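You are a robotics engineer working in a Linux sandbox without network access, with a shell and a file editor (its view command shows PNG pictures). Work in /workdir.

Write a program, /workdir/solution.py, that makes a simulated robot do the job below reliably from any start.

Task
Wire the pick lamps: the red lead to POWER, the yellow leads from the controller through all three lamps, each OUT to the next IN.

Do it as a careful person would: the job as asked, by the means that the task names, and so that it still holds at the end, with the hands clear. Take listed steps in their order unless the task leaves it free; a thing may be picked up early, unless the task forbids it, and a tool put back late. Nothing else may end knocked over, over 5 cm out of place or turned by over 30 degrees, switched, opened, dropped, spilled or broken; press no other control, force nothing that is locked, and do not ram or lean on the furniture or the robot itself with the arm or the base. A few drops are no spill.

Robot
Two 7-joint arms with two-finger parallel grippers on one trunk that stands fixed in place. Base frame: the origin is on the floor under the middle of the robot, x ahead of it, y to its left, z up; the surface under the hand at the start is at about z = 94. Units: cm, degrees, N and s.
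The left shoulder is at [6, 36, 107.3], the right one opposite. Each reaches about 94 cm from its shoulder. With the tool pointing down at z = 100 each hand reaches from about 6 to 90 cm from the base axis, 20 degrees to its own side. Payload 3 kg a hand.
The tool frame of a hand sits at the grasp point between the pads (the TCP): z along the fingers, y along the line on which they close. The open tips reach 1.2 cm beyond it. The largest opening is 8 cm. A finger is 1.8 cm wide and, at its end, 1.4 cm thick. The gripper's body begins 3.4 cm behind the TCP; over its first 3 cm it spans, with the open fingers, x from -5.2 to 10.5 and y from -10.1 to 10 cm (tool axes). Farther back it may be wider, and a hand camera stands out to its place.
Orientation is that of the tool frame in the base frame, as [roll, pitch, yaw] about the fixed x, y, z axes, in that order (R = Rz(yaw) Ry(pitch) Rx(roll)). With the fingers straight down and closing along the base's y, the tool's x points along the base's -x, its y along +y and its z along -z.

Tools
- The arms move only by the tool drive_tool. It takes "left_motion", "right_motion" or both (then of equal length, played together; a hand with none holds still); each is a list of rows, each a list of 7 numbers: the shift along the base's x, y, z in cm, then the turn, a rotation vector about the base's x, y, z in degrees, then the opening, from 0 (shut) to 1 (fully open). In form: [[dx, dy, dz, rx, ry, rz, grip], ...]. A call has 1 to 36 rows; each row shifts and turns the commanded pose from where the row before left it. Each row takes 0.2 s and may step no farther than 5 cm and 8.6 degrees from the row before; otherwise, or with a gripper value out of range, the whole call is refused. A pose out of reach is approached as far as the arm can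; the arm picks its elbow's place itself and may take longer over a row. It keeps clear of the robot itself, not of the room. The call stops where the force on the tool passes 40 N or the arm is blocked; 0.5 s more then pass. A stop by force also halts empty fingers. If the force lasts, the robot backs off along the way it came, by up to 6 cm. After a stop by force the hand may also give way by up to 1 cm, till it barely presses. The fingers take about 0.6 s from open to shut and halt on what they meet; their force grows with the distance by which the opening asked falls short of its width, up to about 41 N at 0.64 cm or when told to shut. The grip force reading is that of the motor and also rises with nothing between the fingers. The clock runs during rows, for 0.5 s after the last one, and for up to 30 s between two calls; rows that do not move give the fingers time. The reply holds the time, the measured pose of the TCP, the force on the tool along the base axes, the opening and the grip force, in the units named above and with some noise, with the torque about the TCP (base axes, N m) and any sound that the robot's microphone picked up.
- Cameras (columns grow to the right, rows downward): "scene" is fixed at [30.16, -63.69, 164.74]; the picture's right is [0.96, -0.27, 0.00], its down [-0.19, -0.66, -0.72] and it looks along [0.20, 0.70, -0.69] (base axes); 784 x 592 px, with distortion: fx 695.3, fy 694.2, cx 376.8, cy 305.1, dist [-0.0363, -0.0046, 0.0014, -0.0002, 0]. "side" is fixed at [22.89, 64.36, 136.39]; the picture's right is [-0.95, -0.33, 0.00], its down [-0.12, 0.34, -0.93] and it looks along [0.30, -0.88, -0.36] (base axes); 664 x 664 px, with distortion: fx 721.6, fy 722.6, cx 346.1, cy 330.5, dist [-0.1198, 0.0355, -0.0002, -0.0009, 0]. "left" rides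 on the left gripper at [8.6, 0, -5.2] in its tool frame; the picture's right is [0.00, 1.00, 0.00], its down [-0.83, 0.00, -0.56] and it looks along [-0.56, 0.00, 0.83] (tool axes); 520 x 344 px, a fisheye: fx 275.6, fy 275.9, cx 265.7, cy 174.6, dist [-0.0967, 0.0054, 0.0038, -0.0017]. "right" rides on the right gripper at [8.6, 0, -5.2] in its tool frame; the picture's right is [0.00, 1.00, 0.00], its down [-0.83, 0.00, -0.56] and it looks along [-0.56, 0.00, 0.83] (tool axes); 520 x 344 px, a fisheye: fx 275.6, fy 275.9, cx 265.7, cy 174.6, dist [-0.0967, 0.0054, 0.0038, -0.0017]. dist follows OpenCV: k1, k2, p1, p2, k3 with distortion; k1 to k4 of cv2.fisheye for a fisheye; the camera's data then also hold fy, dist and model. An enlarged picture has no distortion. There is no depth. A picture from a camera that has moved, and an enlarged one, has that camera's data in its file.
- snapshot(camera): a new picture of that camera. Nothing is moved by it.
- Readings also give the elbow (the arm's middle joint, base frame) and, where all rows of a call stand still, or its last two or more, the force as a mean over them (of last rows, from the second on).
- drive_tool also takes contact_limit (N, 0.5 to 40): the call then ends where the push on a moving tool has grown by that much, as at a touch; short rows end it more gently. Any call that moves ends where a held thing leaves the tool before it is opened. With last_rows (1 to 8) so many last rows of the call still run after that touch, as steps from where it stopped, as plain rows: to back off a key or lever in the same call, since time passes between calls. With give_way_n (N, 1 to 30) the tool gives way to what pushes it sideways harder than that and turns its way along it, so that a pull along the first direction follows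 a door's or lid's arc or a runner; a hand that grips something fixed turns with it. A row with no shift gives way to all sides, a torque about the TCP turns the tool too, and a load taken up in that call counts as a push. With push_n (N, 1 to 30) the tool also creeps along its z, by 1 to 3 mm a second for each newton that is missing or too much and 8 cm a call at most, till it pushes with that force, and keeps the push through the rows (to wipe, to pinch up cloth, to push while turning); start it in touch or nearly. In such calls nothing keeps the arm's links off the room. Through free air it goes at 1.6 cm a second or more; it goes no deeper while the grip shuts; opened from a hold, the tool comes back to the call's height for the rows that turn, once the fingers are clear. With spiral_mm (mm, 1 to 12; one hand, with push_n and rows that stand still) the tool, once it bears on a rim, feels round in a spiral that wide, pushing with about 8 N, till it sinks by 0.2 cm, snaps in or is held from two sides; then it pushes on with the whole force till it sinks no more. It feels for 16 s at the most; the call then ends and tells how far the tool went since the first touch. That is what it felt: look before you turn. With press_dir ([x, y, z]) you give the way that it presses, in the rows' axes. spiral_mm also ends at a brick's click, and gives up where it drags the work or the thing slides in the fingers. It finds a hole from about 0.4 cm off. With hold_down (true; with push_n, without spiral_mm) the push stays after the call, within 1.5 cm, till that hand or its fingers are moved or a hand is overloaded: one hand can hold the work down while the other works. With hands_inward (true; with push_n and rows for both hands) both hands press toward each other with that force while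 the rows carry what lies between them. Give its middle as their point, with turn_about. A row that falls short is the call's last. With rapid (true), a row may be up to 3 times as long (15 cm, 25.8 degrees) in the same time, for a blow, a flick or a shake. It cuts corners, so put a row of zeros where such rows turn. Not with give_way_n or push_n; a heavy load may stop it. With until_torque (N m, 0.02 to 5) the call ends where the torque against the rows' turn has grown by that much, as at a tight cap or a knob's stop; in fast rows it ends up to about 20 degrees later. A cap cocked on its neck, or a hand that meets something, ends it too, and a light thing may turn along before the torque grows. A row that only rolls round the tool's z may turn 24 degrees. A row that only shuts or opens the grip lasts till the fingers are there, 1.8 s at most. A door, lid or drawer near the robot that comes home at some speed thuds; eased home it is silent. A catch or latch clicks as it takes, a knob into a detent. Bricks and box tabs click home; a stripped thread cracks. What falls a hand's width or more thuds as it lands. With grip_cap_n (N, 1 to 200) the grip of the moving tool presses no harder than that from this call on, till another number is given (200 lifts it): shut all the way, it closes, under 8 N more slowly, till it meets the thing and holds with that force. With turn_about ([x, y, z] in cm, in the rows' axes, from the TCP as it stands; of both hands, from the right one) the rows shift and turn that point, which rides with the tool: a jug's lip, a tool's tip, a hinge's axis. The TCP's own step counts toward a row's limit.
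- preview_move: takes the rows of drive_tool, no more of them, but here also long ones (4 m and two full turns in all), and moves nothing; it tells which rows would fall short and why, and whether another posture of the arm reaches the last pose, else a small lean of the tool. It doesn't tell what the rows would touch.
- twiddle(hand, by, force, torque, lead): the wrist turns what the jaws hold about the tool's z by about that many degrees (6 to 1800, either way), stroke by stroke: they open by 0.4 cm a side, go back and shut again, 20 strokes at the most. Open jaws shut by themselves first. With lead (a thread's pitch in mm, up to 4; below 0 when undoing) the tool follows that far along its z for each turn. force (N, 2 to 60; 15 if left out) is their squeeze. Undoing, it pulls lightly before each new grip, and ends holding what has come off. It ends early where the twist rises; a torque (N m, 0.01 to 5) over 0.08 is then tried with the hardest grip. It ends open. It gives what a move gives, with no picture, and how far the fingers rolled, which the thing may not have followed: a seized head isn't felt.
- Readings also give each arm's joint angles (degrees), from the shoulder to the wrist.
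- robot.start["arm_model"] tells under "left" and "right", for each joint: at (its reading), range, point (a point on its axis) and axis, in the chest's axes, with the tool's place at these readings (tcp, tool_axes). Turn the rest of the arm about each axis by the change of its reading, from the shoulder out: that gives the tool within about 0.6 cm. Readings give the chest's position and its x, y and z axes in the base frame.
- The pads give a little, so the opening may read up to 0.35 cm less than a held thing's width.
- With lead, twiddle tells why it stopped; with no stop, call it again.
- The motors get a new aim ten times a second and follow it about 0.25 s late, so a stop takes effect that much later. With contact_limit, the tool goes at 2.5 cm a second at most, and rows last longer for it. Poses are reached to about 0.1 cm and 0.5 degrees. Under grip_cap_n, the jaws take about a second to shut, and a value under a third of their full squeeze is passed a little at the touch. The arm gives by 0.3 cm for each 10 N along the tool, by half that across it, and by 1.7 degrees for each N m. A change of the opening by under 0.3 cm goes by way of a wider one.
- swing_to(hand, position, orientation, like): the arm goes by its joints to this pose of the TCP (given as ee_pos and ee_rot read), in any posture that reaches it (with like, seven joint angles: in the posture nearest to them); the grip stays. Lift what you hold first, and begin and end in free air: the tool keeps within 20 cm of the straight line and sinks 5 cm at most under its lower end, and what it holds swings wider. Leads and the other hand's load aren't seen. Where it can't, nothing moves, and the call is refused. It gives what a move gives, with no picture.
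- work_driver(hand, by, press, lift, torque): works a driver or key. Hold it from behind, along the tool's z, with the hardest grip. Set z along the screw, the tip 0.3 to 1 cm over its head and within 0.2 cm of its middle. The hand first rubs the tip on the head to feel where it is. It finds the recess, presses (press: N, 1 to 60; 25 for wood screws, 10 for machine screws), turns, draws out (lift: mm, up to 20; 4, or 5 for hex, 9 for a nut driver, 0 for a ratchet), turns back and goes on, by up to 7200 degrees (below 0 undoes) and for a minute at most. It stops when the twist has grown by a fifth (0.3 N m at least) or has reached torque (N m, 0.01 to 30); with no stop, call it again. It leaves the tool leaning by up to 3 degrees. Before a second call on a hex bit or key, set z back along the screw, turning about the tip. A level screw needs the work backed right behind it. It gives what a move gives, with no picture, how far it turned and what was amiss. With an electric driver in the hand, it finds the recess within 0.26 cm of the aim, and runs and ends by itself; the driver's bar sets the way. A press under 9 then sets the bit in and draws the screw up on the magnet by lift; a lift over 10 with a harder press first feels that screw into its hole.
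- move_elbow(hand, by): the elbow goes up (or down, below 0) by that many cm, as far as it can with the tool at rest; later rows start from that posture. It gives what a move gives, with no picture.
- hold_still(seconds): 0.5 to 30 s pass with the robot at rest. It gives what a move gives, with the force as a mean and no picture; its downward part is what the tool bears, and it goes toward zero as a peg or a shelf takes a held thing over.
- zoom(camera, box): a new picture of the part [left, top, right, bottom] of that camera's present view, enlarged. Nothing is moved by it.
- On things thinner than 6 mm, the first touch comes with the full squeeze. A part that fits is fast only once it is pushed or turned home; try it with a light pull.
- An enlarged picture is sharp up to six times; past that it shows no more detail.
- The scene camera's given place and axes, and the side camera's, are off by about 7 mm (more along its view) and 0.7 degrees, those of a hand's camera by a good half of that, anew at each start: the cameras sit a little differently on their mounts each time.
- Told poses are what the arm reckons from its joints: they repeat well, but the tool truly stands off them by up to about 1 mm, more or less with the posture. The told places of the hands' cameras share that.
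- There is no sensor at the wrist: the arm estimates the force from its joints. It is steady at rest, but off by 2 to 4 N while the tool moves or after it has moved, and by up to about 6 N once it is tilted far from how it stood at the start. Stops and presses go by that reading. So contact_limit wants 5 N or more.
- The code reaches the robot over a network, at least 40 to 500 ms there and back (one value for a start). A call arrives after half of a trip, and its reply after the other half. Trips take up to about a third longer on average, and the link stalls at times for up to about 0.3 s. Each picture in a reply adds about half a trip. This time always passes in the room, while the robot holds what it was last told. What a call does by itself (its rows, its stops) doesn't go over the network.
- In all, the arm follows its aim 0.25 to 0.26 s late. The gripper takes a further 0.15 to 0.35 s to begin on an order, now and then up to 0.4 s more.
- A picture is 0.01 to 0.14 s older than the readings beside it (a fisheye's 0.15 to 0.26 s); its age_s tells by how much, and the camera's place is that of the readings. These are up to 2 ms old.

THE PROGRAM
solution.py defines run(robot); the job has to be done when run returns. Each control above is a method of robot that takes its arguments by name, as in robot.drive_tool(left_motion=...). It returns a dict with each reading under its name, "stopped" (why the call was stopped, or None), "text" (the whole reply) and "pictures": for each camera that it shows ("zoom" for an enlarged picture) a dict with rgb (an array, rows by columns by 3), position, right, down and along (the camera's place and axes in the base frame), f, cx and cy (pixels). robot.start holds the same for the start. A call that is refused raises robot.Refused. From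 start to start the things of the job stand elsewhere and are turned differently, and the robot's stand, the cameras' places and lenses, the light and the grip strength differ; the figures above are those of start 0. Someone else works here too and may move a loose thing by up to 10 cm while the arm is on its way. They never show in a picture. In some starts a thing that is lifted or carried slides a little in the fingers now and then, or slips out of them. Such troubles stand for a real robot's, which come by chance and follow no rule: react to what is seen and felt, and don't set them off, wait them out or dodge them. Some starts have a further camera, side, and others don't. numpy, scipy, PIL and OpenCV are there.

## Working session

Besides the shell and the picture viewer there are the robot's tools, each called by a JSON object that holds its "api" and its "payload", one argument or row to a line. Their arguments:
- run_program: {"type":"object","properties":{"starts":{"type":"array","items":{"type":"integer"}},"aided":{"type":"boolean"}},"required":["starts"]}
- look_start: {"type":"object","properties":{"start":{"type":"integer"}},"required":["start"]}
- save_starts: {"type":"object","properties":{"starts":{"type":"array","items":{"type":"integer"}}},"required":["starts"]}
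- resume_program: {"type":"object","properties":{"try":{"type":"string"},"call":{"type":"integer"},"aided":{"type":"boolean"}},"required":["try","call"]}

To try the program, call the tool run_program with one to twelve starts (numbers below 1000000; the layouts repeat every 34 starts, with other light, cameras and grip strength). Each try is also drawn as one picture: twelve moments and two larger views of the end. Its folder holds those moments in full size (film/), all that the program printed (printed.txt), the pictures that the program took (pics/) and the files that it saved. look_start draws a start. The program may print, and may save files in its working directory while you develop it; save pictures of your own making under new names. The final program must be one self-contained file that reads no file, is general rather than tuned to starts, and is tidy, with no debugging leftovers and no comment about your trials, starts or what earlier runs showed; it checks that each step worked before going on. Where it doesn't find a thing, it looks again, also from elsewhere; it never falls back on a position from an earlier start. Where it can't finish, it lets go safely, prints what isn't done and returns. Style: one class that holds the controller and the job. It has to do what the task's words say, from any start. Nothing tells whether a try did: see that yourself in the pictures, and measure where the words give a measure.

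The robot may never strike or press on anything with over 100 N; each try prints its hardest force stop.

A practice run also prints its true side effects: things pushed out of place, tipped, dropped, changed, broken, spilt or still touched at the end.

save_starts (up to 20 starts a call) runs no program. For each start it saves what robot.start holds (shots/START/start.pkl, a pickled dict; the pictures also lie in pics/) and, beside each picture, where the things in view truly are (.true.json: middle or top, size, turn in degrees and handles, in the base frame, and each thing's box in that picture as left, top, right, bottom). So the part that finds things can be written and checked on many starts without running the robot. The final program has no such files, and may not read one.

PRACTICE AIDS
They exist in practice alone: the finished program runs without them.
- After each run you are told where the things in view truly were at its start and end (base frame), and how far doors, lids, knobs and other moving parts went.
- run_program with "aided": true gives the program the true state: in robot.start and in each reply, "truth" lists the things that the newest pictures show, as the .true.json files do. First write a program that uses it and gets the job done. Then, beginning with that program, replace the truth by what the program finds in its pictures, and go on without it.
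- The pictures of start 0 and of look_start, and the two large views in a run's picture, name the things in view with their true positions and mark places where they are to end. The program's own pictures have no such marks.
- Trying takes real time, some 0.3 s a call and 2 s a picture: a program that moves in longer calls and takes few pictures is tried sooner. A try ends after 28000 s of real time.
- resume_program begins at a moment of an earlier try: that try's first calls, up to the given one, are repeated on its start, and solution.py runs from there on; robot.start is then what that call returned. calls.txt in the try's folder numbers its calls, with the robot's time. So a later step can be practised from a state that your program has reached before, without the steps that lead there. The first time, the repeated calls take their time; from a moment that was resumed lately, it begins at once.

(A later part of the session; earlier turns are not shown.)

{"api": "run_program", "payload": {
  "starts": [41,76,111,146,182,217,253,288,323,358,393,428]
}}

```text
start 41: the program ran to its end; ended at 301 s after 177 calls; force stops 0; side effects: none; picture: runs/015_start41/film.png
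truly, at the start (base frame, cm): red lead middle [52.1, 25.8, 94.4]; red plug middle [58.6, 20.6, 94.8], turned -97.0 degrees; yellow lead middle [45.8, 12.2, 94.3]; yellow plug middle [53.9, 16.6, 94.8], turned -87.0 degrees; yellow plug middle [54.3, 8.6, 94.8], turned -87.0 degrees; yellow lead middle [47.2, -7.1, 94.3]; yellow plug middle [52.7, 0.3, 94.8], turned -62.0 degrees; yellow plug middle [56.5, -6.7, 94.8], turned -62.0 degrees; yellow lead middle [52.2, -19.7, 94.3]; yellow plug middle [58.8, -13.1, 94.8], turned -71.0 degrees; yellow plug middle [61.4, -20.7, 94.8], turned -71.0 degrees; terminal power switch middle [68.0, -34.0, 115.8], turned to 30.0 degrees (shut -30.0, open 30.0); next order key middle [68.5, -42.5, 116.2], slid to -0.0 (shut 0.0, open 0.3); cancel key middle [68.5, -49.0, 116.2], slid to -0.0 (shut 0.0, open 0.3); dish lid middle [81.0, -15.8, 111.6], turned -90.0 degrees; pumpkin slice middle [80.8, -15.6, 108.5], turned -90.0 degrees
truly, at the end (base frame, cm): red lead middle [54.1, 24.3, 95.1]; red plug middle [62.8, 21.2, 97.6], turned -90.0 degrees; yellow lead middle [54.4, 11.3, 96.9]; yellow plug middle [62.8, 14.8, 97.6], turned -90.0 degrees; yellow plug middle [62.7, 7.9, 97.7], turned -90.0 degrees; yellow lead middle [54.5, -1.9, 96.7]; yellow plug middle [62.8, 1.5, 97.6], turned -90.0 degrees; yellow plug middle [62.8, -5.4, 97.6], turned -90.0 degrees; yellow lead middle [54.5, -15.2, 96.7]; yellow plug middle [62.8, -11.8, 97.6], turned -90.0 degrees; yellow plug middle [62.8, -18.7, 97.6], turned -90.0 degrees; next order key middle [68.5, -42.5, 116.2], slid to -0.0 (shut 0.0, open 0.3); terminal power switch middle [68.0, -34.0, 115.8], turned to 30.0 degrees (shut -30.0, open 30.0); cancel key middle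 [68.5, -49.0, 116.2], slid to -0.0 (shut 0.0, open 0.3); long dish middle [81.0, -45.0, 127.8], turned -90.0 degrees; dish lid middle [81.0, -45.2, 130.7], turned -90.0 degrees
truly, parts that move: terminal power switch turns from -30 (shut) to 30 (open) degrees: 30 at the start, 30 to 30 on the way, 30 at the end; next order key slides from 0 (shut) to 3 (open) mm: -0 at the start, -0 to -0 on the way, -0 at the end; cancel key slides from 0 (shut) to 3 (open) mm: -0 at the start, -0 to -0 on the way, -0 at the end; top tool drawer unit drawer slides from 0 (shut) to 480 (open) mm: 0 at the start, 0 to 0 on the way, 0 at the end; second tool drawer unit drawer slides from 0 (shut) to 480 (open) mm: 0 at the start, 0 to 0 on the way, 0 at the end
The pick lamps are wired. | wall 658 calls 177

start 76: the program ran to its end; ended at 314 s after 177 calls; force stops 0; side effects: none; picture: runs/015_start76/film.png
truly, at the start (base frame, cm): red lead middle [50.3, 26.8, 94.4]; red plug middle [53.3, 20.5, 94.8], turned -93.0 degrees; yellow lead middle [44.0, 9.6, 94.3]; yellow plug middle [50.4, 16.2, 94.8], turned -70.0 degrees; yellow plug middle [53.2, 8.7, 94.8], turned -70.0 degrees; yellow lead middle [40.6, -2.5, 94.3]; yellow plug middle [48.7, 2.0, 94.8], turned -86.0 degrees; yellow plug middle [49.2, -5.9, 94.8], turned -86.0 degrees; yellow lead middle [51.1, -7.2, 94.3]; yellow plug middle [60.3, -7.0, 94.8], turned -115.0 degrees; yellow plug middle [57.0, -14.3, 94.8], turned -115.0 degrees; terminal power switch middle [68.0, -34.0, 115.8], turned to 30.0 degrees (shut -30.0, open 30.0); dish lid middle [81.0, -15.8, 111.6], turned -90.0 degrees; pumpkin slice middle [80.8, -15.6, 108.5], turned -90.0 degrees; long dish middle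 [81.0, -15.6, 108.7], turned -90.0 degrees; next order key middle [68.5, -42.5, 116.2], slid to -0.0 (shut 0.0, open 0.3)
truly, at the end (base frame, cm): red lead middle [54.0, 24.9, 95.3]; red plug middle [62.8, 21.2, 97.6], turned -90.0 degrees; yellow lead middle [54.4, 11.4, 96.7]; yellow plug middle [62.8, 14.8, 97.6], turned -90.0 degrees; yellow plug middle [62.8, 7.9, 97.6], turned -90.0 degrees; yellow lead middle [54.5, -1.8, 96.5]; yellow plug middle [62.8, 1.5, 97.6], turned -91.0 degrees; yellow plug middle [62.8, -5.4, 97.6], turned -91.0 degrees; yellow lead middle [54.4, -15.2, 96.8]; yellow plug middle [62.7, -11.8, 97.7], turned -91.0 degrees; yellow plug middle [62.8, -18.7, 97.6], turned -90.0 degrees; next order key middle [68.5, -42.5, 116.2], slid to -0.0 (shut 0.0, open 0.3); terminal power switch middle [68.0, -34.0, 115.8], turned to 30.0 degrees (shut -30.0, open 30.0); cancel key middle [68.5, -49.0, 116.2], slid to -0.0 (shut 0.0, open 0.3)
truly, parts that move: terminal power switch turns from -30 (shut) to 30 (open) degrees: 30 at the start, 30 to 30 on the way, 30 at the end; next order key slides from 0 (shut) to 3 (open) mm: -0 at the start, -0 to -0 on the way, -0 at the end; cancel key slides from 0 (shut) to 3 (open) mm: -0 at the start, -0 to -0 on the way, -0 at the end; top tool drawer unit drawer slides from 0 (shut) to 480 (open) mm: 0 at the start, 0 to 0 on the way, 0 at the end; second tool drawer unit drawer slides from 0 (shut) to 480 (open) mm: 0 at the start, 0 to 0 on the way, 0 at the end
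The pick lamps are wired. | wall 706 calls 177

start 111: the program ran to its end; ended at 334 s after 177 calls; force stops 0; side effects: none; picture: runs/015_start111/film.png
truly, at the start (base frame, cm): red lead middle [55.8, 21.4, 94.4]; red plug middle [60.1, 15.8, 94.8], turned -89.0 degrees; yellow lead middle [56.4, 8.7, 94.3]; yellow plug middle [65.3, 11.0, 94.8], turned -101.0 degrees; yellow plug middle [63.8, 3.1, 94.8], turned -101.0 degrees; yellow lead middle [55.2, -6.9, 94.3]; yellow plug middle [64.0, -3.8, 94.8], turned -96.0 degrees; yellow plug middle [63.1, -11.7, 94.8], turned -96.0 degrees; yellow lead middle [49.5, -22.4, 94.3]; yellow plug middle [57.5, -17.8, 94.8], turned -86.0 degrees; yellow plug middle [58.1, -25.8, 94.8], turned -86.0 degrees; terminal power switch middle [73.0, -39.0, 115.8], turned to 30.0 degrees (shut -30.0, open 30.0); next order key middle [73.4, -47.5, 116.2], slid to -0.0 (shut 0.0, open 0.3)
truly, at the end (base frame, cm): red lead middle [59.1, 19.7, 95.2]; red plug middle [67.8, 16.2, 97.6], turned -90.0 degrees; yellow lead middle [59.4, 6.4, 96.8]; yellow plug middle [67.8, 9.8, 97.6], turned -90.0 degrees; yellow plug middle [67.7, 2.9, 97.7], turned -90.0 degrees; yellow lead middle [59.4, -6.9, 96.7]; yellow plug middle [67.8, -3.5, 97.6], turned -90.0 degrees; yellow plug middle [67.8, -10.4, 97.6], turned -91.0 degrees; yellow lead middle [59.4, -20.2, 96.9]; yellow plug middle [67.7, -16.8, 97.7], turned -91.0 degrees; yellow plug middle [67.8, -23.7, 97.6], turned -90.0 degrees; terminal power switch middle [73.0, -39.0, 115.8], turned to 30.0 degrees (shut -30.0, open 30.0); next order key middle [73.4, -47.5, 116.2], slid to -0.0 (shut 0.0, open 0.3); cancel key middle [73.4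, -54.0, 116.2], slid to -0.0 (shut 0.0, open 0.3)
truly, parts that move: terminal power switch turns from -30 (shut) to 30 (open) degrees: 30 at the start, 30 to 30 on the way, 30 at the end; next order key slides from 0 (shut) to 3 (open) mm: -0 at the start, -0 to -0 on the way, -0 at the end; cancel key slides from 0 (shut) to 3 (open) mm: -0 at the start, -0 to -0 on the way, -0 at the end; top tool drawer unit drawer slides from 0 (shut) to 480 (open) mm: 0 at the start, 0 to 0 on the way, 0 at the end; second tool drawer unit drawer slides from 0 (shut) to 480 (open) mm: 0 at the start, 0 to 0 on the way, 0 at the end
The pick lamps are wired. | wall 700 calls 177

start 146: the program ran to its end; ended at 380 s after 202 calls; force stops 0; side effects: none; picture: runs/015_start146/film.png
truly, at the start (base frame, cm): red lead middle [52.2, 15.4, 94.4]; red plug middle [58.7, 10.9, 94.8], turned -88.0 degrees; yellow lead middle [45.7, 3.9, 94.3]; yellow plug middle [54.3, 7.4, 94.8], turned -93.0 degrees; yellow plug middle [53.8, -0.6, 94.8], turned -93.0 degrees; yellow lead middle [51.2, -14.8, 94.3]; yellow plug middle [59.2, -10.2, 94.8], turned -86.0 degrees; yellow plug middle [59.8, -18.2, 94.8], turned -86.0 degrees; yellow lead middle [49.8, -32.5, 94.3]; yellow plug middle [56.5, -26.0, 94.8], turned -72.0 degrees; yellow plug middle [59.0, -33.6, 94.8], turned -72.0 degrees; terminal power switch middle [68.0, -44.0, 115.8], turned to 30.0 degrees (shut -30.0, open 30.0); dish lid middle [81.0, -25.8, 111.6], turned -90.0 degrees; next order key middle [68.5, -52.5, 116.2], slid to -0.0 (shut 0.0, open 0.3); pumpkin slice middle [80.8, -25.6, 108.5], turned -90.0 degrees; long dish middle [81.0, -25.6, 108.7], turned -90.0 degrees
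truly, at the end (base frame, cm): red lead middle [54.1, 14.5, 95.1]; red plug middle [62.8, 11.2, 97.6], turned -90.0 degrees; yellow lead middle [54.5, 1.4, 96.5]; yellow plug middle [62.8, 4.8, 97.6], turned -90.0 degrees; yellow plug middle [62.8, -2.1, 97.6], turned -90.0 degrees; yellow lead middle [54.4, -11.9, 96.7]; yellow plug middle [62.8, -8.5, 97.6], turned -90.0 degrees; yellow plug middle [62.8, -15.4, 97.6], turned -90.0 degrees; yellow lead middle [54.3, -25.2, 96.5]; yellow plug middle [62.6, -21.8, 97.6], turned -90.0 degrees; yellow plug middle [62.6, -28.7, 97.6], turned -90.0 degrees; terminal power switch middle [68.0, -44.0, 115.8], turned to 30.0 degrees (shut -30.0, open 30.0); next order key middle [68.5, -52.5, 116.2], slid to -0.0 (shut 0.0, open 0.3); cancel key middle [68.5, -59.0, 116.2], slid to -0.0 (shut 0.0, open 0.3)
truly, parts that move: terminal power switch turns from -30 (shut) to 30 (open) degrees: 30 at the start, 30 to 30 on the way, 30 at the end; next order key slides from 0 (shut) to 3 (open) mm: -0 at the start, -0 to -0 on the way, -0 at the end; cancel key slides from 0 (shut) to 3 (open) mm: -0 at the start, -0 to -0 on the way, -0 at the end; top tool drawer unit drawer slides from 0 (shut) to 480 (open) mm: 0 at the start, 0 to 0 on the way, 0 at the end; second tool drawer unit drawer slides from 0 (shut) to 480 (open) mm: 0 at the start, 0 to 0 on the way, 0 at the end
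The pick lamps are wired. | wall 803 calls 202

start 182: the program ran to its end; ended at 317 s after 177 calls; force stops 0; side effects: none; picture: runs/015_start182/film.png
truly, at the start (base frame, cm): red lead middle [57.0, 20.7, 94.4]; red plug middle [63.3, 15.6, 94.8], turned -94.0 degrees; yellow lead middle [55.1, 7.0, 94.3]; yellow plug middle [62.9, 12.0, 94.8], turned -83.0 degrees; yellow plug middle [63.9, 4.0, 94.8], turned -83.0 degrees; yellow lead middle [49.3, -8.1, 94.3]; yellow plug middle [56.4, -3.1, 94.8], turned -81.0 degrees; yellow plug middle [58.0, -8.0, 94.8], turned -63.0 degrees; yellow lead middle [45.2, -18.2, 94.3]; yellow plug middle [54.6, -17.0, 94.8], turned -108.0 degrees; yellow plug middle [51.5, -24.9, 94.8], turned -109.0 degrees; terminal power switch middle [73.0, -39.0, 115.8], turned to 30.0 degrees (shut -30.0, open 30.0); next order key middle [73.4, -47.5, 116.2], slid to -0.0 (shut 0.0, open 0.3); cancel key middle [73.4, -54.0, 116.2], slid to -0.0 (shut 0.0, open 0.3); dish lid middle [86.0, -20.8, 111.6], turned -90.0 degrees; long dish middle [86.0, -50.0, 127.8], turned -90.0 degrees
truly, at the end (base frame, cm): red lead middle [59.1, 19.4, 95.2]; red plug middle [67.7, 16.2, 97.6], turned -91.0 degrees; yellow lead middle [59.4, 6.4, 96.8]; yellow plug middle [67.8, 9.8, 97.6], turned -90.0 degrees; yellow plug middle [67.8, 2.9, 97.7], turned -90.0 degrees; yellow lead middle [59.4, -6.9, 96.7]; yellow plug middle [67.8, -3.5, 97.6], turned -90.0 degrees; yellow plug middle [67.8, -10.4, 97.6], turned -91.0 degrees; yellow lead middle [59.4, -20.2, 97.1]; yellow plug middle [67.7, -16.8, 97.7], turned -90.0 degrees; yellow plug middle [67.7, -23.7, 97.7], turned -90.0 degrees; terminal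 power switch middle [73.0, -39.0, 115.8], turned to 30.0 degrees (shut -30.0, open 30.0); next order key middle [73.4, -47.5, 116.2], slid to -0.0 (shut 0.0, open 0.3); cancel key middle [73.4, -54.0, 116.2], slid to -0.0 (shut 0.0, open 0.3)
truly, parts that move: terminal power switch turns from -30 (shut) to 30 (open) degrees: 30 at the start, 30 to 30 on the way, 30 at the end; next order key slides from 0 (shut) to 3 (open) mm: -0 at the start, -0 to -0 on the way, -0 at the end; cancel key slides from 0 (shut) to 3 (open) mm: -0 at the start, -0 to -0 on the way, -0 at the end; top tool drawer unit drawer slides from 0 (shut) to 480 (open) mm: 0 at the start, 0 to 0 on the way, 0 at the end; second tool drawer unit drawer slides from 0 (shut) to 480 (open) mm: 0 at the start, 0 to 0 on the way, 0 at the end
The pick lamps are wired. | wall 670 calls 177

start 217: the program ran to its end; ended at 327 s after 179 calls; force stops 0; side effects: none; picture: runs/015_start217/film.png
truly, at the start (base frame, cm): red lead middle [50.7, 20.6, 94.4]; red plug middle [54.7, 14.3, 94.8], turned -89.0 degrees; yellow lead middle [48.3, 5.8, 94.3]; yellow plug middle [56.2, 10.7, 94.8], turned -84.0 degrees; yellow plug middle [57.1, 2.8, 94.8], turned -84.0 degrees; yellow lead middle [48.4, -9.9, 94.3]; yellow plug middle [56.3, -5.1, 94.8], turned -85.0 degrees; yellow plug middle [57.0, -13.1, 94.8], turned -85.0 degrees; yellow lead middle [51.9, -27.8, 94.3]; yellow plug middle [56.4, -19.7, 94.8], turned -55.0 degrees; yellow plug middle [61.0, -26.3, 94.8], turned -55.0 degrees; terminal power switch middle [68.0, -39.0, 115.8], turned to 30.0 degrees (shut -30.0, open 30.0); next order key middle [68.4, -47.5, 116.2], slid to -0.0 (shut 0.0,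 open 0.3); cancel key middle [68.4, -54.0, 116.2], slid to -0.0 (shut 0.0, open 0.3); long dish middle [81.0, -50.0, 127.8], turned -90.0 degrees; dish lid middle [81.0, -50.2, 130.7], turned -90.0 degrees
truly, at the end (base frame, cm): red lead middle [54.1, 19.8, 95.2]; red plug middle [62.8, 16.2, 97.6], turned -90.0 degrees; yellow lead middle [54.4, 6.4, 96.7]; yellow plug middle [62.8, 9.8, 97.6], turned -90.0 degrees; yellow plug middle [62.8, 2.9, 97.6], turned -90.0 degrees; yellow lead middle [54.4, -6.9, 96.7]; yellow plug middle [62.8, -3.5, 97.6], turned -90.0 degrees; yellow plug middle [62.8, -10.4, 97.6], turned -90.0 degrees; yellow lead middle [54.4, -20.2, 96.8]; yellow plug middle [62.8, -16.8, 97.6], turned -90.0 degrees; yellow plug middle [62.8, -23.7, 97.6], turned -90.0 degrees; terminal power switch middle [68.0, -39.0, 115.8], turned to 30.0 degrees (shut -30.0, open 30.0); next order key middle [68.4, -47.5, 116.2], slid to -0.0 (shut 0.0, open 0.3); cancel key middle [68.4, -54.0, 116.2], slid to -0.0 (shut 0.0, open 0.3); long dish middle [81.0, -50.0, 127.8], turned -90.0 degrees; dish lid middle [81.0, -50.2, 130.7], turned -90.0 degrees
truly, parts that move: terminal power switch turns from -30 (shut) to 30 (open) degrees: 30 at the start, 30 to 30 on the way, 30 at the end; next order key slides from 0 (shut) to 3 (open) mm: -0 at the start, -0 to -0 on the way, -0 at the end; cancel key slides from 0 (shut) to 3 (open) mm: -0 at the start, -0 to -0 on the way, -0 at the end; top tool drawer unit drawer slides from 0 (shut) to 480 (open) mm: 0 at the start, 0 to 0 on the way, 0 at the end; second tool drawer unit drawer slides from 0 (shut) to 480 (open) mm: 0 at the start, 0 to 0 on the way, 0 at the end
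The pick lamps are wired. | wall 693 calls 179

start 253: the program ran to its end; ended at 300 s after 177 calls; force stops 0; side effects: none; picture: runs/015_start253/film.png
truly, at the start (base frame, cm): red lead middle [51.2, 11.1, 94.4]; red plug middle [56.1, 5.8, 94.8], turned -89.0 degrees; yellow lead middle [46.8, -3.4, 94.3]; yellow plug middle [54.3, 2.1, 94.8], turned -79.0 degrees; yellow plug middle [55.7, -5.8, 94.8], turned -79.0 degrees; yellow lead middle [50.7, -18.9, 94.3]; yellow plug middle [59.0, -14.8, 94.8], turned -89.0 degrees; yellow plug middle [59.1, -22.8, 94.8], turned -89.0 degrees; yellow lead middle [48.3, -34.7, 94.3]; yellow plug middle [56.9, -31.2, 94.8], turned -94.0 degrees; yellow plug middle [56.4, -39.2, 94.8], turned -94.0 degrees; terminal power switch middle [68.0, -49.0, 115.8], turned to 30.0 degrees (shut -30.0, open 30.0); dish lid middle [81.0, -30.8, 111.6], turned -90.0 degrees; pumpkin slice middle [80.8, -30.6, 108.5], turned -90.0 degrees; long dish middle [81.0, -30.6, 108.7], turned -90.0 degrees; next order key middle [68.4, -57.5, 116.2], slid to -0.0 (shut 0.0, open 0.3)
truly, at the end (base frame, cm): red lead middle [54.1, 9.7, 95.3]; red plug middle [62.8, 6.2, 97.6], turned -90.0 degrees; yellow lead middle [54.4, -3.6, 96.7]; yellow plug middle [62.8, -0.2, 97.6], turned -90.0 degrees; yellow plug middle [62.8, -7.1, 97.6], turned -90.0 degrees; yellow lead middle [54.4, -17.0, 96.8]; yellow plug middle [62.8, -13.5, 97.6], turned -90.0 degrees; yellow plug middle [62.8, -20.4, 97.6], turned -90.0 degrees; yellow lead middle [54.4, -30.1, 96.5]; yellow plug middle [62.7, -26.7, 97.5], turned -93.0 degrees; yellow plug middle [62.8, -33.7, 97.6], turned -90.0 degrees; terminal power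 switch middle [68.0, -49.0, 115.8], turned to 30.0 degrees (shut -30.0, open 30.0); cancel key middle [68.4, -64.0, 116.2], slid to -0.0 (shut 0.0, open 0.3)
truly, parts that move: terminal power switch turns from -30 (shut) to 30 (open) degrees: 30 at the start, 30 to 30 on the way, 30 at the end; next order key slides from 0 (shut) to 3 (open) mm: -0 at the start, -0 to -0 on the way, -0 at the end; cancel key slides from 0 (shut) to 3 (open) mm: -0 at the start, -0 to -0 on the way, -0 at the end; top tool drawer unit drawer slides from 0 (shut) to 480 (open) mm: 0 at the start, 0 to 0 on the way, 0 at the end; second tool drawer unit drawer slides from 0 (shut) to 480 (open) mm: 0 at the start, 0 to 0 on the way, 0 at the end
The pick lamps are wired. | wall 656 calls 177

start 288: the program ran to its end; ended at 377 s after 177 calls; force stops 0; side effects: none; picture: runs/015_start288/film.png
truly, at the start (base frame, cm): red lead middle [55.7, 15.5, 94.4]; red plug middle [59.4, 8.7, 94.8], turned -92.0 degrees; yellow lead middle [57.5, 4.4, 94.3]; yellow plug middle [66.9, 6.5, 94.8], turned -108.0 degrees; yellow plug middle [64.4, -1.1, 94.8], turned -108.0 degrees; yellow lead middle [57.0, -14.8, 94.3]; yellow plug middle [64.0, -8.7, 94.8], turned -75.0 degrees; yellow plug middle [66.1, -16.4, 94.8], turned -75.0 degrees; yellow lead middle [42.4, -23.2, 94.3]; yellow plug middle [50.8, -19.5, 94.8], turned -92.0 degrees; yellow plug middle [50.6, -27.5, 94.8], turned -92.0 degrees; terminal power switch middle [73.0, -44.0, 115.8], turned to 30.0 degrees (shut -30.0, open 30.0); dish lid middle [86.0, -25.8, 111.6], turned -90.0 degrees; pumpkin slice middle [85.8, -25.6, 108.5], turned -90.0 degrees; long dish middle [86.0, -25.6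, 108.7], turned -90.0 degrees; next order key middle [73.4, -52.5, 116.2], slid to -0.0 (shut 0.0, open 0.3)
truly, at the end (base frame, cm): red lead middle [59.1, 14.8, 95.3]; red plug middle [67.8, 11.2, 97.6], turned -90.0 degrees; yellow lead middle [59.5, 0.3, 96.9]; yellow plug middle [67.8, 4.8, 97.7], turned -90.0 degrees; yellow plug middle [67.8, -2.1, 97.6], turned -90.0 degrees; yellow lead middle [59.5, -12.0, 96.6]; yellow plug middle [67.8, -8.5, 97.6], turned -90.0 degrees; yellow plug middle [67.8, -15.4, 97.6], turned -90.0 degrees; yellow lead middle [59.5, -25.2, 96.5]; yellow plug middle [67.8, -21.8, 97.6], turned -90.0 degrees; yellow plug middle [67.8, -28.7, 97.6], turned -90.0 degrees; terminal power switch middle [73.0, -44.0, 115.8], turned to 30.0 degrees (shut -30.0, open 30.0); next order key middle [73.4, -52.5, 116.2], slid to -0.0 (shut 0.0, open 0.3); cancel key middle [73.4, -59.0, 116.2], slid to -0.0 (shut 0.0, open 0.3)
truly, parts that move: terminal power switch turns from -30 (shut) to 30 (open) degrees: 30 at the start, 30 to 30 on the way, 30 at the end; next order key slides from 0 (shut) to 3 (open) mm: -0 at the start, -0 to -0 on the way, -0 at the end; cancel key slides from 0 (shut) to 3 (open) mm: -0 at the start, -0 to -0 on the way, -0 at the end; top tool drawer unit drawer slides from 0 (shut) to 480 (open) mm: 0 at the start, 0 to 0 on the way, 0 at the end; second tool drawer unit drawer slides from 0 (shut) to 480 (open) mm: 0 at the start, 0 to 0 on the way, 0 at the end
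The pick lamps are wired. | wall 729 calls 177

start 323: the program ran to its end; ended at 306 s after 181 calls; force stops 0; side effects: none; picture: runs/015_start323/film.png
truly, at the start (base frame, cm): red lead middle [61.5, 26.0, 94.4]; red plug middle [66.9, 20.8, 94.8], turned -90.0 degrees; yellow lead middle [54.4, 14.6, 94.3]; yellow plug middle [63.5, 16.6, 94.8], turned -103.0 degrees; yellow plug middle [61.7, 8.8, 94.8], turned -103.0 degrees; yellow lead middle [53.5, -4.9, 94.3]; yellow plug middle [60.3, 1.4, 94.8], turned -73.0 degrees; yellow plug middle [62.6, -6.3, 94.8], turned -73.0 degrees; yellow lead middle [55.4, -16.2, 94.3]; yellow plug middle [64.6, -15.5, 94.8], turned -111.0 degrees; yellow plug middle [61.7, -23.0, 94.8], turned -111.0 degrees; terminal power switch middle [78.0, -34.0, 115.8], turned to 30.0 degrees (shut -30.0, open 30.0); next order key middle [78.4, -42.5, 116.2], slid to -0.0 (shut 0.0, open 0.3)
truly, at the end (base frame, cm): red lead middle [64.1, 24.6, 95.2]; red plug middle [72.8, 21.2, 97.6], turned -90.0 degrees; yellow lead middle [64.4, 11.3, 96.8]; yellow plug middle [72.8, 14.8, 97.6], turned -90.0 degrees; yellow plug middle [72.8, 7.9, 97.7], turned -90.0 degrees; yellow lead middle [64.5, -1.9, 96.6]; yellow plug middle [72.8, 1.5, 97.6], turned -90.0 degrees; yellow plug middle [72.8, -5.4, 97.6], turned -90.0 degrees; yellow lead middle [64.4, -15.2, 96.7]; yellow plug middle [72.7, -11.8, 97.6], turned -91.0 degrees; yellow plug middle [72.8, -18.7, 97.6], turned -90.0 degrees; next order key middle [78.4, -42.5, 116.2], slid to -0.0 (shut 0.0, open 0.3); terminal power switch middle [78.0, -34.0, 115.8], turned to 30.0 degrees (shut -30.0, open 30.0); cancel key middle [78.4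, -49.0, 116.2], slid to -0.0 (shut 0.0, open 0.3)
truly, parts that move: terminal power switch turns from -30 (shut) to 30 (open) degrees: 30 at the start, 30 to 30 on the way, 30 at the end; next order key slides from 0 (shut) to 3 (open) mm: -0 at the start, -0 to -0 on the way, -0 at the end; cancel key slides from 0 (shut) to 3 (open) mm: -0 at the start, -0 to -0 on the way, -0 at the end; top tool drawer unit drawer slides from 0 (shut) to 480 (open) mm: 0 at the start, 0 to 0 on the way, 0 at the end; second tool drawer unit drawer slides from 0 (shut) to 480 (open) mm: 0 at the start, 0 to 0 on the way, 0 at the end
The pick lamps are wired. | wall 675 calls 181

start 358: the program ran to its end; ended at 361 s after 181 calls; force stops 0; side effects: none; picture: runs/015_start358/film.png
truly, at the start (base frame, cm): red lead middle [52.7, 10.1, 94.4]; red plug middle [60.0, 5.9, 94.8], turned -90.0 degrees; yellow lead middle [50.1, -0.8, 94.3]; yellow plug middle [58.8, 2.3, 94.8], turned -96.0 degrees; yellow plug middle [58.1, -5.6, 94.8], turned -96.0 degrees; yellow lead middle [52.0, -17.9, 94.3]; yellow plug middle [59.8, -13.0, 94.8], turned -84.0 degrees; yellow plug middle [60.7, -21.0, 94.8], turned -84.0 degrees; yellow lead middle [52.0, -30.5, 94.3]; yellow plug middle [61.2, -30.9, 94.8], turned -118.0 degrees; yellow plug middle [57.4, -38.0, 94.8], turned -118.0 degrees; terminal power switch middle [68.0, -49.0, 115.8], turned to 30.0 degrees (shut -30.0, open 30.0); next order key middle [68.4, -57.5, 116.2], slid to -0.0 (shut 0.0, open 0.3); cancel key middle [68.4, -64.0, 116.2], slid to -0.0 (shut 0.0, open 0.3); dish lid middle [81.0, -30.8, 111.6], turned -90.0 degrees; pumpkin slice middle [80.8, -30.6, 108.5],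 turned -90.0 degrees
truly, at the end (base frame, cm): red lead middle [54.1, 9.3, 95.1]; red plug middle [62.8, 6.2, 97.6], turned -90.0 degrees; yellow lead middle [54.4, -3.6, 96.7]; yellow plug middle [62.8, -0.2, 97.6], turned -90.0 degrees; yellow plug middle [62.8, -7.1, 97.6], turned -90.0 degrees; yellow lead middle [54.4, -17.0, 96.7]; yellow plug middle [62.8, -13.5, 97.6], turned -90.0 degrees; yellow plug middle [62.8, -20.4, 97.6], turned -90.0 degrees; yellow lead middle [54.4, -30.2, 96.7]; yellow plug middle [62.8, -26.8, 97.6], turned -90.0 degrees; yellow plug middle [62.8, -33.7, 97.6], turned -91.0 degrees; terminal power switch middle [68.0, -49.0, 115.8], turned to 30.0 degrees (shut -30.0, open 30.0); next order key middle [68.4, -57.5, 116.2], slid to -0.0 (shut 0.0, open 0.3); cancel key middle [68.4, -64.0, 116.2], slid to -0.0 (shut 0.0, open 0.3)
truly, parts that move: terminal power switch turns from -30 (shut) to 30 (open) degrees: 30 at the start, 30 to 30 on the way, 30 at the end; next order key slides from 0 (shut) to 3 (open) mm: -0 at the start, -0 to -0 on the way, -0 at the end; cancel key slides from 0 (shut) to 3 (open) mm: -0 at the start, -0 to -0 on the way, -0 at the end; top tool drawer unit drawer slides from 0 (shut) to 480 (open) mm: 0 at the start, 0 to 0 on the way, 0 at the end; second tool drawer unit drawer slides from 0 (shut) to 480 (open) mm: 0 at the start, 0 to 0 on the way, 0 at the end
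The pick lamps are wired. | wall 741 calls 181

start 393: the program ran to its end; ended at 341 s after 201 calls; force stops 0; side effects: none; picture: runs/015_start393/film.png
truly, at the start (base frame, cm): red lead middle [56.5, 26.1, 94.4]; red plug middle [62.0, 20.9, 94.8], turned -91.0 degrees; yellow lead middle [55.7, 14.3, 94.3]; yellow plug middle [64.4, 17.5, 94.8], turned -95.0 degrees; yellow plug middle [63.7, 9.5, 94.8], turned -95.0 degrees; yellow lead middle [53.4, -2.6, 94.3]; yellow plug middle [61.7, 1.5, 94.8], turned -90.0 degrees; yellow plug middle [61.8, -6.5, 94.8], turned -90.0 degrees; yellow lead middle [44.2, -4.0, 94.3]; yellow plug middle [52.6, -0.3, 94.8], turned -91.0 degrees; yellow plug middle [52.4, -8.3, 94.8], turned -91.0 degrees; terminal power switch middle [73.0, -34.0, 115.8], turned to 30.0 degrees (shut -30.0, open 30.0); next order key middle [73.4, -42.5, 116.2], slid to -0.0 (shut 0.0, open 0.3); dish lid middle [86.0, -15.8, 111.6], turned -90.0 degrees; pumpkin slice middle [85.8, -15.6, 108.5], turned -90.0 degrees; long dish middle [86.0, -15.6, 108.7], turned -90.0 degrees
truly, at the end (base frame, cm): red lead middle [59.1, 24.6, 95.1]; red plug middle [67.8, 21.2, 97.6], turned -90.0 degrees; yellow lead middle [59.4, 11.4, 96.7]; yellow plug middle [67.8, 14.8, 97.6], turned -90.0 degrees; yellow plug middle [67.8, 7.9, 97.6], turned -90.0 degrees; yellow lead middle [59.4, -2.3, 96.6]; yellow plug middle [67.8, 1.5, 97.6], turned -89.0 degrees; yellow plug middle [67.7, -5.5, 97.5], turned -89.0 degrees; yellow lead middle [59.4, -14.5, 96.9]; yellow plug middle [67.8, -11.8, 97.6], turned -90.0 degrees; yellow plug middle [67.4, -18.7, 97.6], turned -91.0 degrees; next order key middle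 [73.4, -42.5, 116.2], slid to -0.0 (shut 0.0, open 0.3); terminal power switch middle [73.0, -34.0, 115.8], turned to 30.0 degrees (shut -30.0, open 30.0); cancel key middle [73.4, -49.0, 116.2], slid to -0.0 (shut 0.0, open 0.3)
truly, parts that move: terminal power switch turns from -30 (shut) to 30 (open) degrees: 30 at the start, 30 to 30 on the way, 30 at the end; next order key slides from 0 (shut) to 3 (open) mm: -0 at the start, -0 to -0 on the way, -0 at the end; cancel key slides from 0 (shut) to 3 (open) mm: -0 at the start, -0 to -0 on the way, -0 at the end; top tool drawer unit drawer slides from 0 (shut) to 480 (open) mm: 0 at the start, 0 to 0 on the way, 0 at the end; second tool drawer unit drawer slides from 0 (shut) to 480 (open) mm: 0 at the start, 0 to 0 on the way, 0 at the end
The pick lamps are wired. | wall 758 calls 201

start 428: the program ran to its end; ended at 316 s after 177 calls; force stops 0; side effects: none; picture: runs/015_start428/film.png
truly, at the start (base frame, cm): red lead middle [50.9, 26.2, 94.4]; red plug middle [55.3, 20.3, 94.8], turned -91.0 degrees; yellow lead middle [52.5, 9.6, 94.3]; yellow plug middle [59.0, 16.2, 94.8], turned -70.0 degrees; yellow plug middle [61.7, 8.7, 94.8], turned -70.0 degrees; yellow lead middle [44.4, -3.1, 94.3]; yellow plug middle [52.1, 2.0, 94.8], turned -82.0 degrees; yellow plug middle [53.3, -5.9, 94.8], turned -82.0 degrees; yellow lead middle [37.5, -11.9, 94.3]; yellow plug middle [46.0, -8.3, 94.8], turned -92.0 degrees; yellow plug middle [45.7, -16.3, 94.8], turned -92.0 degrees; terminal power switch middle [68.0, -34.0, 115.8], turned to 30.0 degrees (shut -30.0, open 30.0); dish lid middle [81.0, -15.8, 111.6], turned -90.0 degrees; next order key middle [68.4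, -42.5, 116.2], slid to -0.0 (shut 0.0, open 0.3); pumpkin slice middle [80.8, -15.6, 108.5], turned -90.0 degrees; long dish middle [81.0, -15.6, 108.7], turned -90.0 degrees
truly, at the end (base frame, cm): red lead middle [54.1, 24.7, 95.2]; red plug middle [62.8, 21.2, 97.6], turned -90.0 degrees; yellow lead middle [54.5, 11.4, 96.6]; yellow plug middle [62.8, 14.8, 97.6], turned -90.0 degrees; yellow plug middle [62.8, 7.9, 97.6], turned -90.0 degrees; yellow lead middle [54.5, -1.9, 96.6]; yellow plug middle [62.8, 1.5, 97.6], turned -91.0 degrees; yellow plug middle [62.8, -5.4, 97.6], turned -90.0 degrees; yellow lead middle [54.5, -15.2, 96.6]; yellow plug middle [62.8, -11.8, 97.6], turned -90.0 degrees; yellow plug middle [62.8, -18.7, 97.6], turned -90.0 degrees; next order key middle [68.4, -42.5, 116.2], slid to -0.0 (shut 0.0, open 0.3); terminal power switch middle [68.0, -34.0, 115.8], turned to 30.0 degrees (shut -30.0, open 30.0); cancel key middle [68.4, -49.0, 116.2], slid to -0.0 (shut 0.0, open 0.3); long dish middle [81.0, -45.0, 127.8], turned -90.0 degrees; firm tofu block middle [81.0, -45.0, 127.7], turned -90.0 degrees
truly, parts that move: terminal power switch turns from -30 (shut) to 30 (open) degrees: 30 at the start, 30 to 30 on the way, 30 at the end; next order key slides from 0 (shut) to 3 (open) mm: -0 at the start, -0 to -0 on the way, -0 at the end; cancel key slides from 0 (shut) to 3 (open) mm: -0 at the start, -0 to -0 on the way, -0 at the end; top tool drawer unit drawer slides from 0 (shut) to 480 (open) mm: 0 at the start, 0 to 0 on the way, 0 at the end; second tool drawer unit drawer slides from 0 (shut) to 480 (open) mm: 0 at the start, 0 to 0 on the way, 0 at the end
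The pick lamps are wired. | wall 687 calls 177
```

```bash
cd /workdir; for s in 393 146 253; do echo == $s; grep -n "HOME\|heard\|TUG\|HELD" runs/015_start$s/log.txt | cut -c1-170; tail -n 16 runs/015_start$s/log.txt | grep " P " ; done
```

```text
== 393
37:     HELD r [64.92, 21.13, 96.48] ypr [-0.6, -1.6, -0.0] s0.76 boot 1.00 vs expected [0.22, 0.02, 0.06]
41:     TEXT heard: snap
42:     HOME True [-0.17, 0.02, 0.01]
79:     HELD y [65.04, 14.68, 96.35] ypr [-0.3, -0.8, 0.3] s0.71 boot 1.00 vs expected [0.39, 0.01, -0.12]
83:     TEXT heard: snap
84:     HOME True [-0.24, 0.01, 0.03]
110:     HELD y [64.94, 7.78, 96.54] ypr [-0.4, -2.0, 0.1] s0.78 boot 1.00 vs expected [0.32, 0.02, 0.02]
113:     HELD y [63.83, 7.83, 96.29] ypr [-0.4, 0.4, 0.1] s0.78 boot 1.00 vs expected [0.03, 0.0, 0.01]
117:     TEXT heard: snap
118:     HOME True [-0.31, -0.02, 0.05]
167:     HELD y [64.98, 1.51, 96.44] ypr [0.0, -0.6, -0.1] s0.71 boot 1.00 vs expected [0.35, 0.02, -0.07]
171:     TEXT heard: snap
172:     HOME True [-0.29, 0.0, 0.06]
198:     HELD y [65.11, -5.39, 96.53] ypr [-0.3, -0.9, 0.0] s0.69 boot 1.00 vs expected [0.54, 0.02, -0.01]
202:     TEXT heard: snap
203:     HOME True [-0.42, 0.03, 0.02]
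241:     HELD y [65.06, -18.72, 96.5] ypr [-0.5, -2.6, -0.0] s0.76 boot 1.00 vs expected [0.44, 0.01, -0.02]
245:     TEXT heard: snap
246:     HOME True [-0.36, -0.01, 0.01]
261:     TUG y [57.95, -2.29, 94.84] ypr [59.2, 0.2, -4.8] s0.87 -> cost 3.0 at [54.16, -8.88, 95.46] pt 10 yaw 42 spin -39 turn -59 open 2.4
281:     TUG y [57.11, -5.98, 95.17] ypr [54.2, -2.6, -5.0] s0.78 -> cost 0.8 at [54.83, -9.14, 95.67] pt 2 yaw 53 spin -54 turn -54 open 2.4
312:     HELD y [65.05, -11.76, 96.55] ypr [0.2, -2.1, -0.0] s0.64 boot 1.00 vs expected [0.4, 0.04, 0.04]
316:     TEXT heard: snap
317:     HOME True [-0.34, 0.04, -0.0]
     P 5 y [67.76, -11.84, 97.6] ypr [-1.1, 0.6, -0.3] s0.87 sock 5 gap 0.06 mate 6 $4.7
     P 6 y [67.4, -18.69, 97.59] ypr [-1.3, 0.5, -0.6] s0.72 sock 6 gap 0.40 mate 5 $4.7
     P 0 r [67.75, 21.2, 97.61] ypr [0.2, 0.3, 0.1] s0.90 sock 0 gap 0.15
     P 1 y [67.86, 14.8, 97.61] ypr [0.3, 0.4, -0.0] s0.87 sock 1 gap 0.03 mate 2 $5.9
     P 2 y [67.85, 7.88, 97.61] ypr [0.6, 0.6, 0.4] s0.89 sock 2 gap 0.02 mate 1 $5.9
     P 3 y [67.79, 1.44, 97.6] ypr [1.8, 0.3, 0.6] s0.87 sock 3 gap 0.06 mate 4 $4.7
     P 4 y [67.66, -5.51, 97.6] ypr [1.6, 0.1, 0.8] s0.86 sock 4 gap 0.17 mate 3 $4.7
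     P 5 y [67.74, -11.85, 97.62] ypr [0.7, 0.4, 0.4] s0.76 sock 5 gap 0.08 mate 6 $4.5
     P 6 y [67.36, -18.73, 97.6] ypr [-0.2, -0.1, 0.3] s0.84 sock 6 gap 0.44 mate 5 $4.5
== 146
35:     HELD r [59.71, 11.27, 96.52] ypr [0.4, 0.6, 0.2] s0.84 boot 1.00 vs expected [0.06, 0.04, 0.04]
39:     TEXT heard: snap
40:     HOME True [-0.17, 0.01, -0.03]
75:     HELD y [59.74, -2.15, 96.62] ypr [0.2, -1.0, 0.1] s0.78 boot 1.00 vs expected [0.03, 0.04, 0.11]
79:     TEXT heard: snap
80:     HOME True [-0.16, -0.01, 0.01]
94:     TUG y [55.77, 7.75, 94.79] ypr [35.7, -0.0, 0.8] s0.67 -> cost 0.5 at [52.63, 5.43, 95.46] pt 2 yaw 38 spin -36 turn -36 open 2.4
113:     TUG y [59.56, 8.83, 94.8] ypr [23.2, 0.3, -2.0] s0.66 -> cost 1.6 at [55.24, 7.06, 95.46] pt 4 yaw 22 spin -23 turn -23 open 1.6
143:     HELD y [59.92, 4.81, 96.49] ypr [0.1, -1.7, 0.0] s0.72 boot 1.00 vs expected [0.3, 0.03, 0.03]
147:     TEXT heard: snap
148:     HOME True [-0.28, 0.02, 0.0]
196:     HELD y [59.78, -8.5, 96.59] ypr [0.3, -1.0, 0.1] s0.74 boot 1.00 vs expected [0.19, 0.01, 0.09]
200:     TEXT heard: snap
201:     HOME True [-0.24, 0.02, 0.01]
227:     HELD y [60.06, -15.49, 96.46] ypr [0.2, -1.3, 0.0] s0.80 boot 1.00 vs expected [0.45, -0.02, -0.03]
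231:     TEXT heard: snap
232:     HOME True [-0.4, 0.03, 0.01]
269:     HELD y [59.85, -21.89, 96.52] ypr [0.1, -3.3, 0.1] s0.75 boot 1.00 vs expected [0.17, 0.02, 0.09]
274:     TEXT heard: snap
275:     HOME True [-0.07, -0.01, 0.03]
301:     HELD y [59.75, -28.81, 96.71] ypr [0.8, -2.3, -0.1] s0.77 boot 1.00 vs expected [0.14, 0.01, 0.13]
304:     HELD y [58.88, -28.81, 96.31] ypr [-0.3, -0.1, 0.2] s0.77 boot 1.00 vs expected [0.08, -0.0, -0.0]
308:     TEXT heard: snap
309:     HOME True [-0.15, -0.01, 0.07]
     P 5 y [62.55, -21.97, 97.59] ypr [-1.6, 0.2, -1.1] s0.87 sock 5 gap 0.25 mate 6 $4.5
     P 6 y [62.57, -28.86, 97.6] ypr [-1.1, 0.4, -0.4] s0.72 sock 6 gap 0.23 mate 5 $4.5
     P 0 r [62.63, 10.94, 97.58] ypr [0.3, 0.3, -0.4] s0.88 sock 0 gap 0.21
     P 1 y [62.74, 4.57, 97.58] ypr [0.7, 0.5, -0.0] s0.88 sock 1 gap 0.09 mate 2 $7.5
     P 2 y [62.72, -2.33, 97.58] ypr [0.8, 0.6, 0.5] s0.88 sock 2 gap 0.10 mate 1 $7.5
     P 3 y [62.67, -8.69, 97.59] ypr [0.7, 0.3, 0.7] s0.87 sock 3 gap 0.15 mate 4 $4.4
     P 4 y [62.68, -15.59, 97.6] ypr [0.6, 0.4, 0.7] s0.89 sock 4 gap 0.13 mate 3 $4.4
     P 5 y [62.5, -21.97, 97.59] ypr [-0.4, 0.1, 0.0] s0.76 sock 5 gap 0.30 mate 6 $4.4
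     P 6 y [62.53, -28.86, 97.6] ypr [0.1, 0.2, 0.5] s0.86 sock 6 gap 0.27 mate 5 $4.4
== 253
35:     HELD r [59.87, 6.29, 96.34] ypr [-0.4, -1.3, -0.0] s0.81 boot 1.00 vs expected [0.3, 0.0, -0.05]
39:     TEXT heard: snap
40:     HOME True [-0.24, 0.05, -0.04]
86:     HELD y [59.85, -0.21, 96.47] ypr [-0.0, -0.7, -0.1] s0.76 boot 1.00 vs expected [0.24, 0.01, 0.04]
90:     TEXT heard: snap
91:     HOME True [-0.27, -0.01, 0.02]
116:     HELD y [59.85, -7.11, 96.49] ypr [0.3, -0.8, 0.5] s0.83 boot 1.00 vs expected [0.23, 0.04, 0.03]
120:     TEXT heard: snap
121:     HOME True [-0.21, 0.0, -0.0]
157:     HELD y [59.84, -13.51, 96.54] ypr [0.5, -0.7, 0.5] s0.74 boot 1.00 vs expected [0.26, 0.03, 0.05]
161:     TEXT heard: snap
162:     HOME True [-0.23, -0.01, -0.02]
188:     HELD y [59.93, -20.38, 96.57] ypr [-0.5, -0.3, 0.4] s0.71 boot 1.00 vs expected [0.27, 0.02, 0.09]
192:     TEXT heard: snap
193:     HOME True [-0.24, 0.05, -0.0]
230:     HELD y [59.65, -26.78, 96.53] ypr [0.4, -1.6, -0.2] s0.79 boot 1.00 vs expected [0.08, 0.03, 0.04]
234:     TEXT heard: snap
235:     HOME True [-0.1, 0.01, 0.08]
261:     HELD y [59.92, -33.77, 96.47] ypr [0.1, -0.5, 0.4] s0.78 boot 1.00 vs expected [0.32, 0.02, -0.04]
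265:     TEXT heard: snap
266:     HOME True [-0.27, 0.0, 0.03]
     P 5 y [62.69, -26.77, 97.58] ypr [-2.5, -0.1, -0.7] s0.83 sock 5 gap 0.13 mate 6 $4.5
     P 6 y [62.79, -33.76, 97.6] ypr [-0.4, 0.5, -0.3] s0.72 sock 6 gap 0.04 mate 5 $4.5
     P 0 r [62.79, 6.24, 97.61] ypr [0.1, 0.4, 0.1] s0.93 sock 0 gap -0.01
     P 1 y [62.85, -0.18, 97.61] ypr [0.1, 0.7, -0.1] s0.88 sock 1 gap -0.06 mate 2 $19.3
     P 2 y [62.86, -7.13, 97.6] ypr [0.9, 0.5, 0.0] s0.89 sock 2 gap -0.06 mate 1 $19.3
     P 3 y [62.82, -13.52, 97.6] ypr [0.6, 0.7, 0.4] s0.88 sock 3 gap -0.02 mate 4 $4.2
     P 4 y [62.8, -20.47, 97.61] ypr [0.7, 0.3, 0.1] s0.89 sock 4 gap 0.02 mate 3 $4.2
     P 5 y [62.68, -26.8, 97.59] ypr [-1.9, 0.0, -1.1] s0.90 sock 5 gap 0.14 mate 6 $4.4
     P 6 y [62.82, -33.76, 97.59] ypr [0.5, 0.1, 0.7] s0.76 sock 6 gap 0.01 mate 5 $4.4
```

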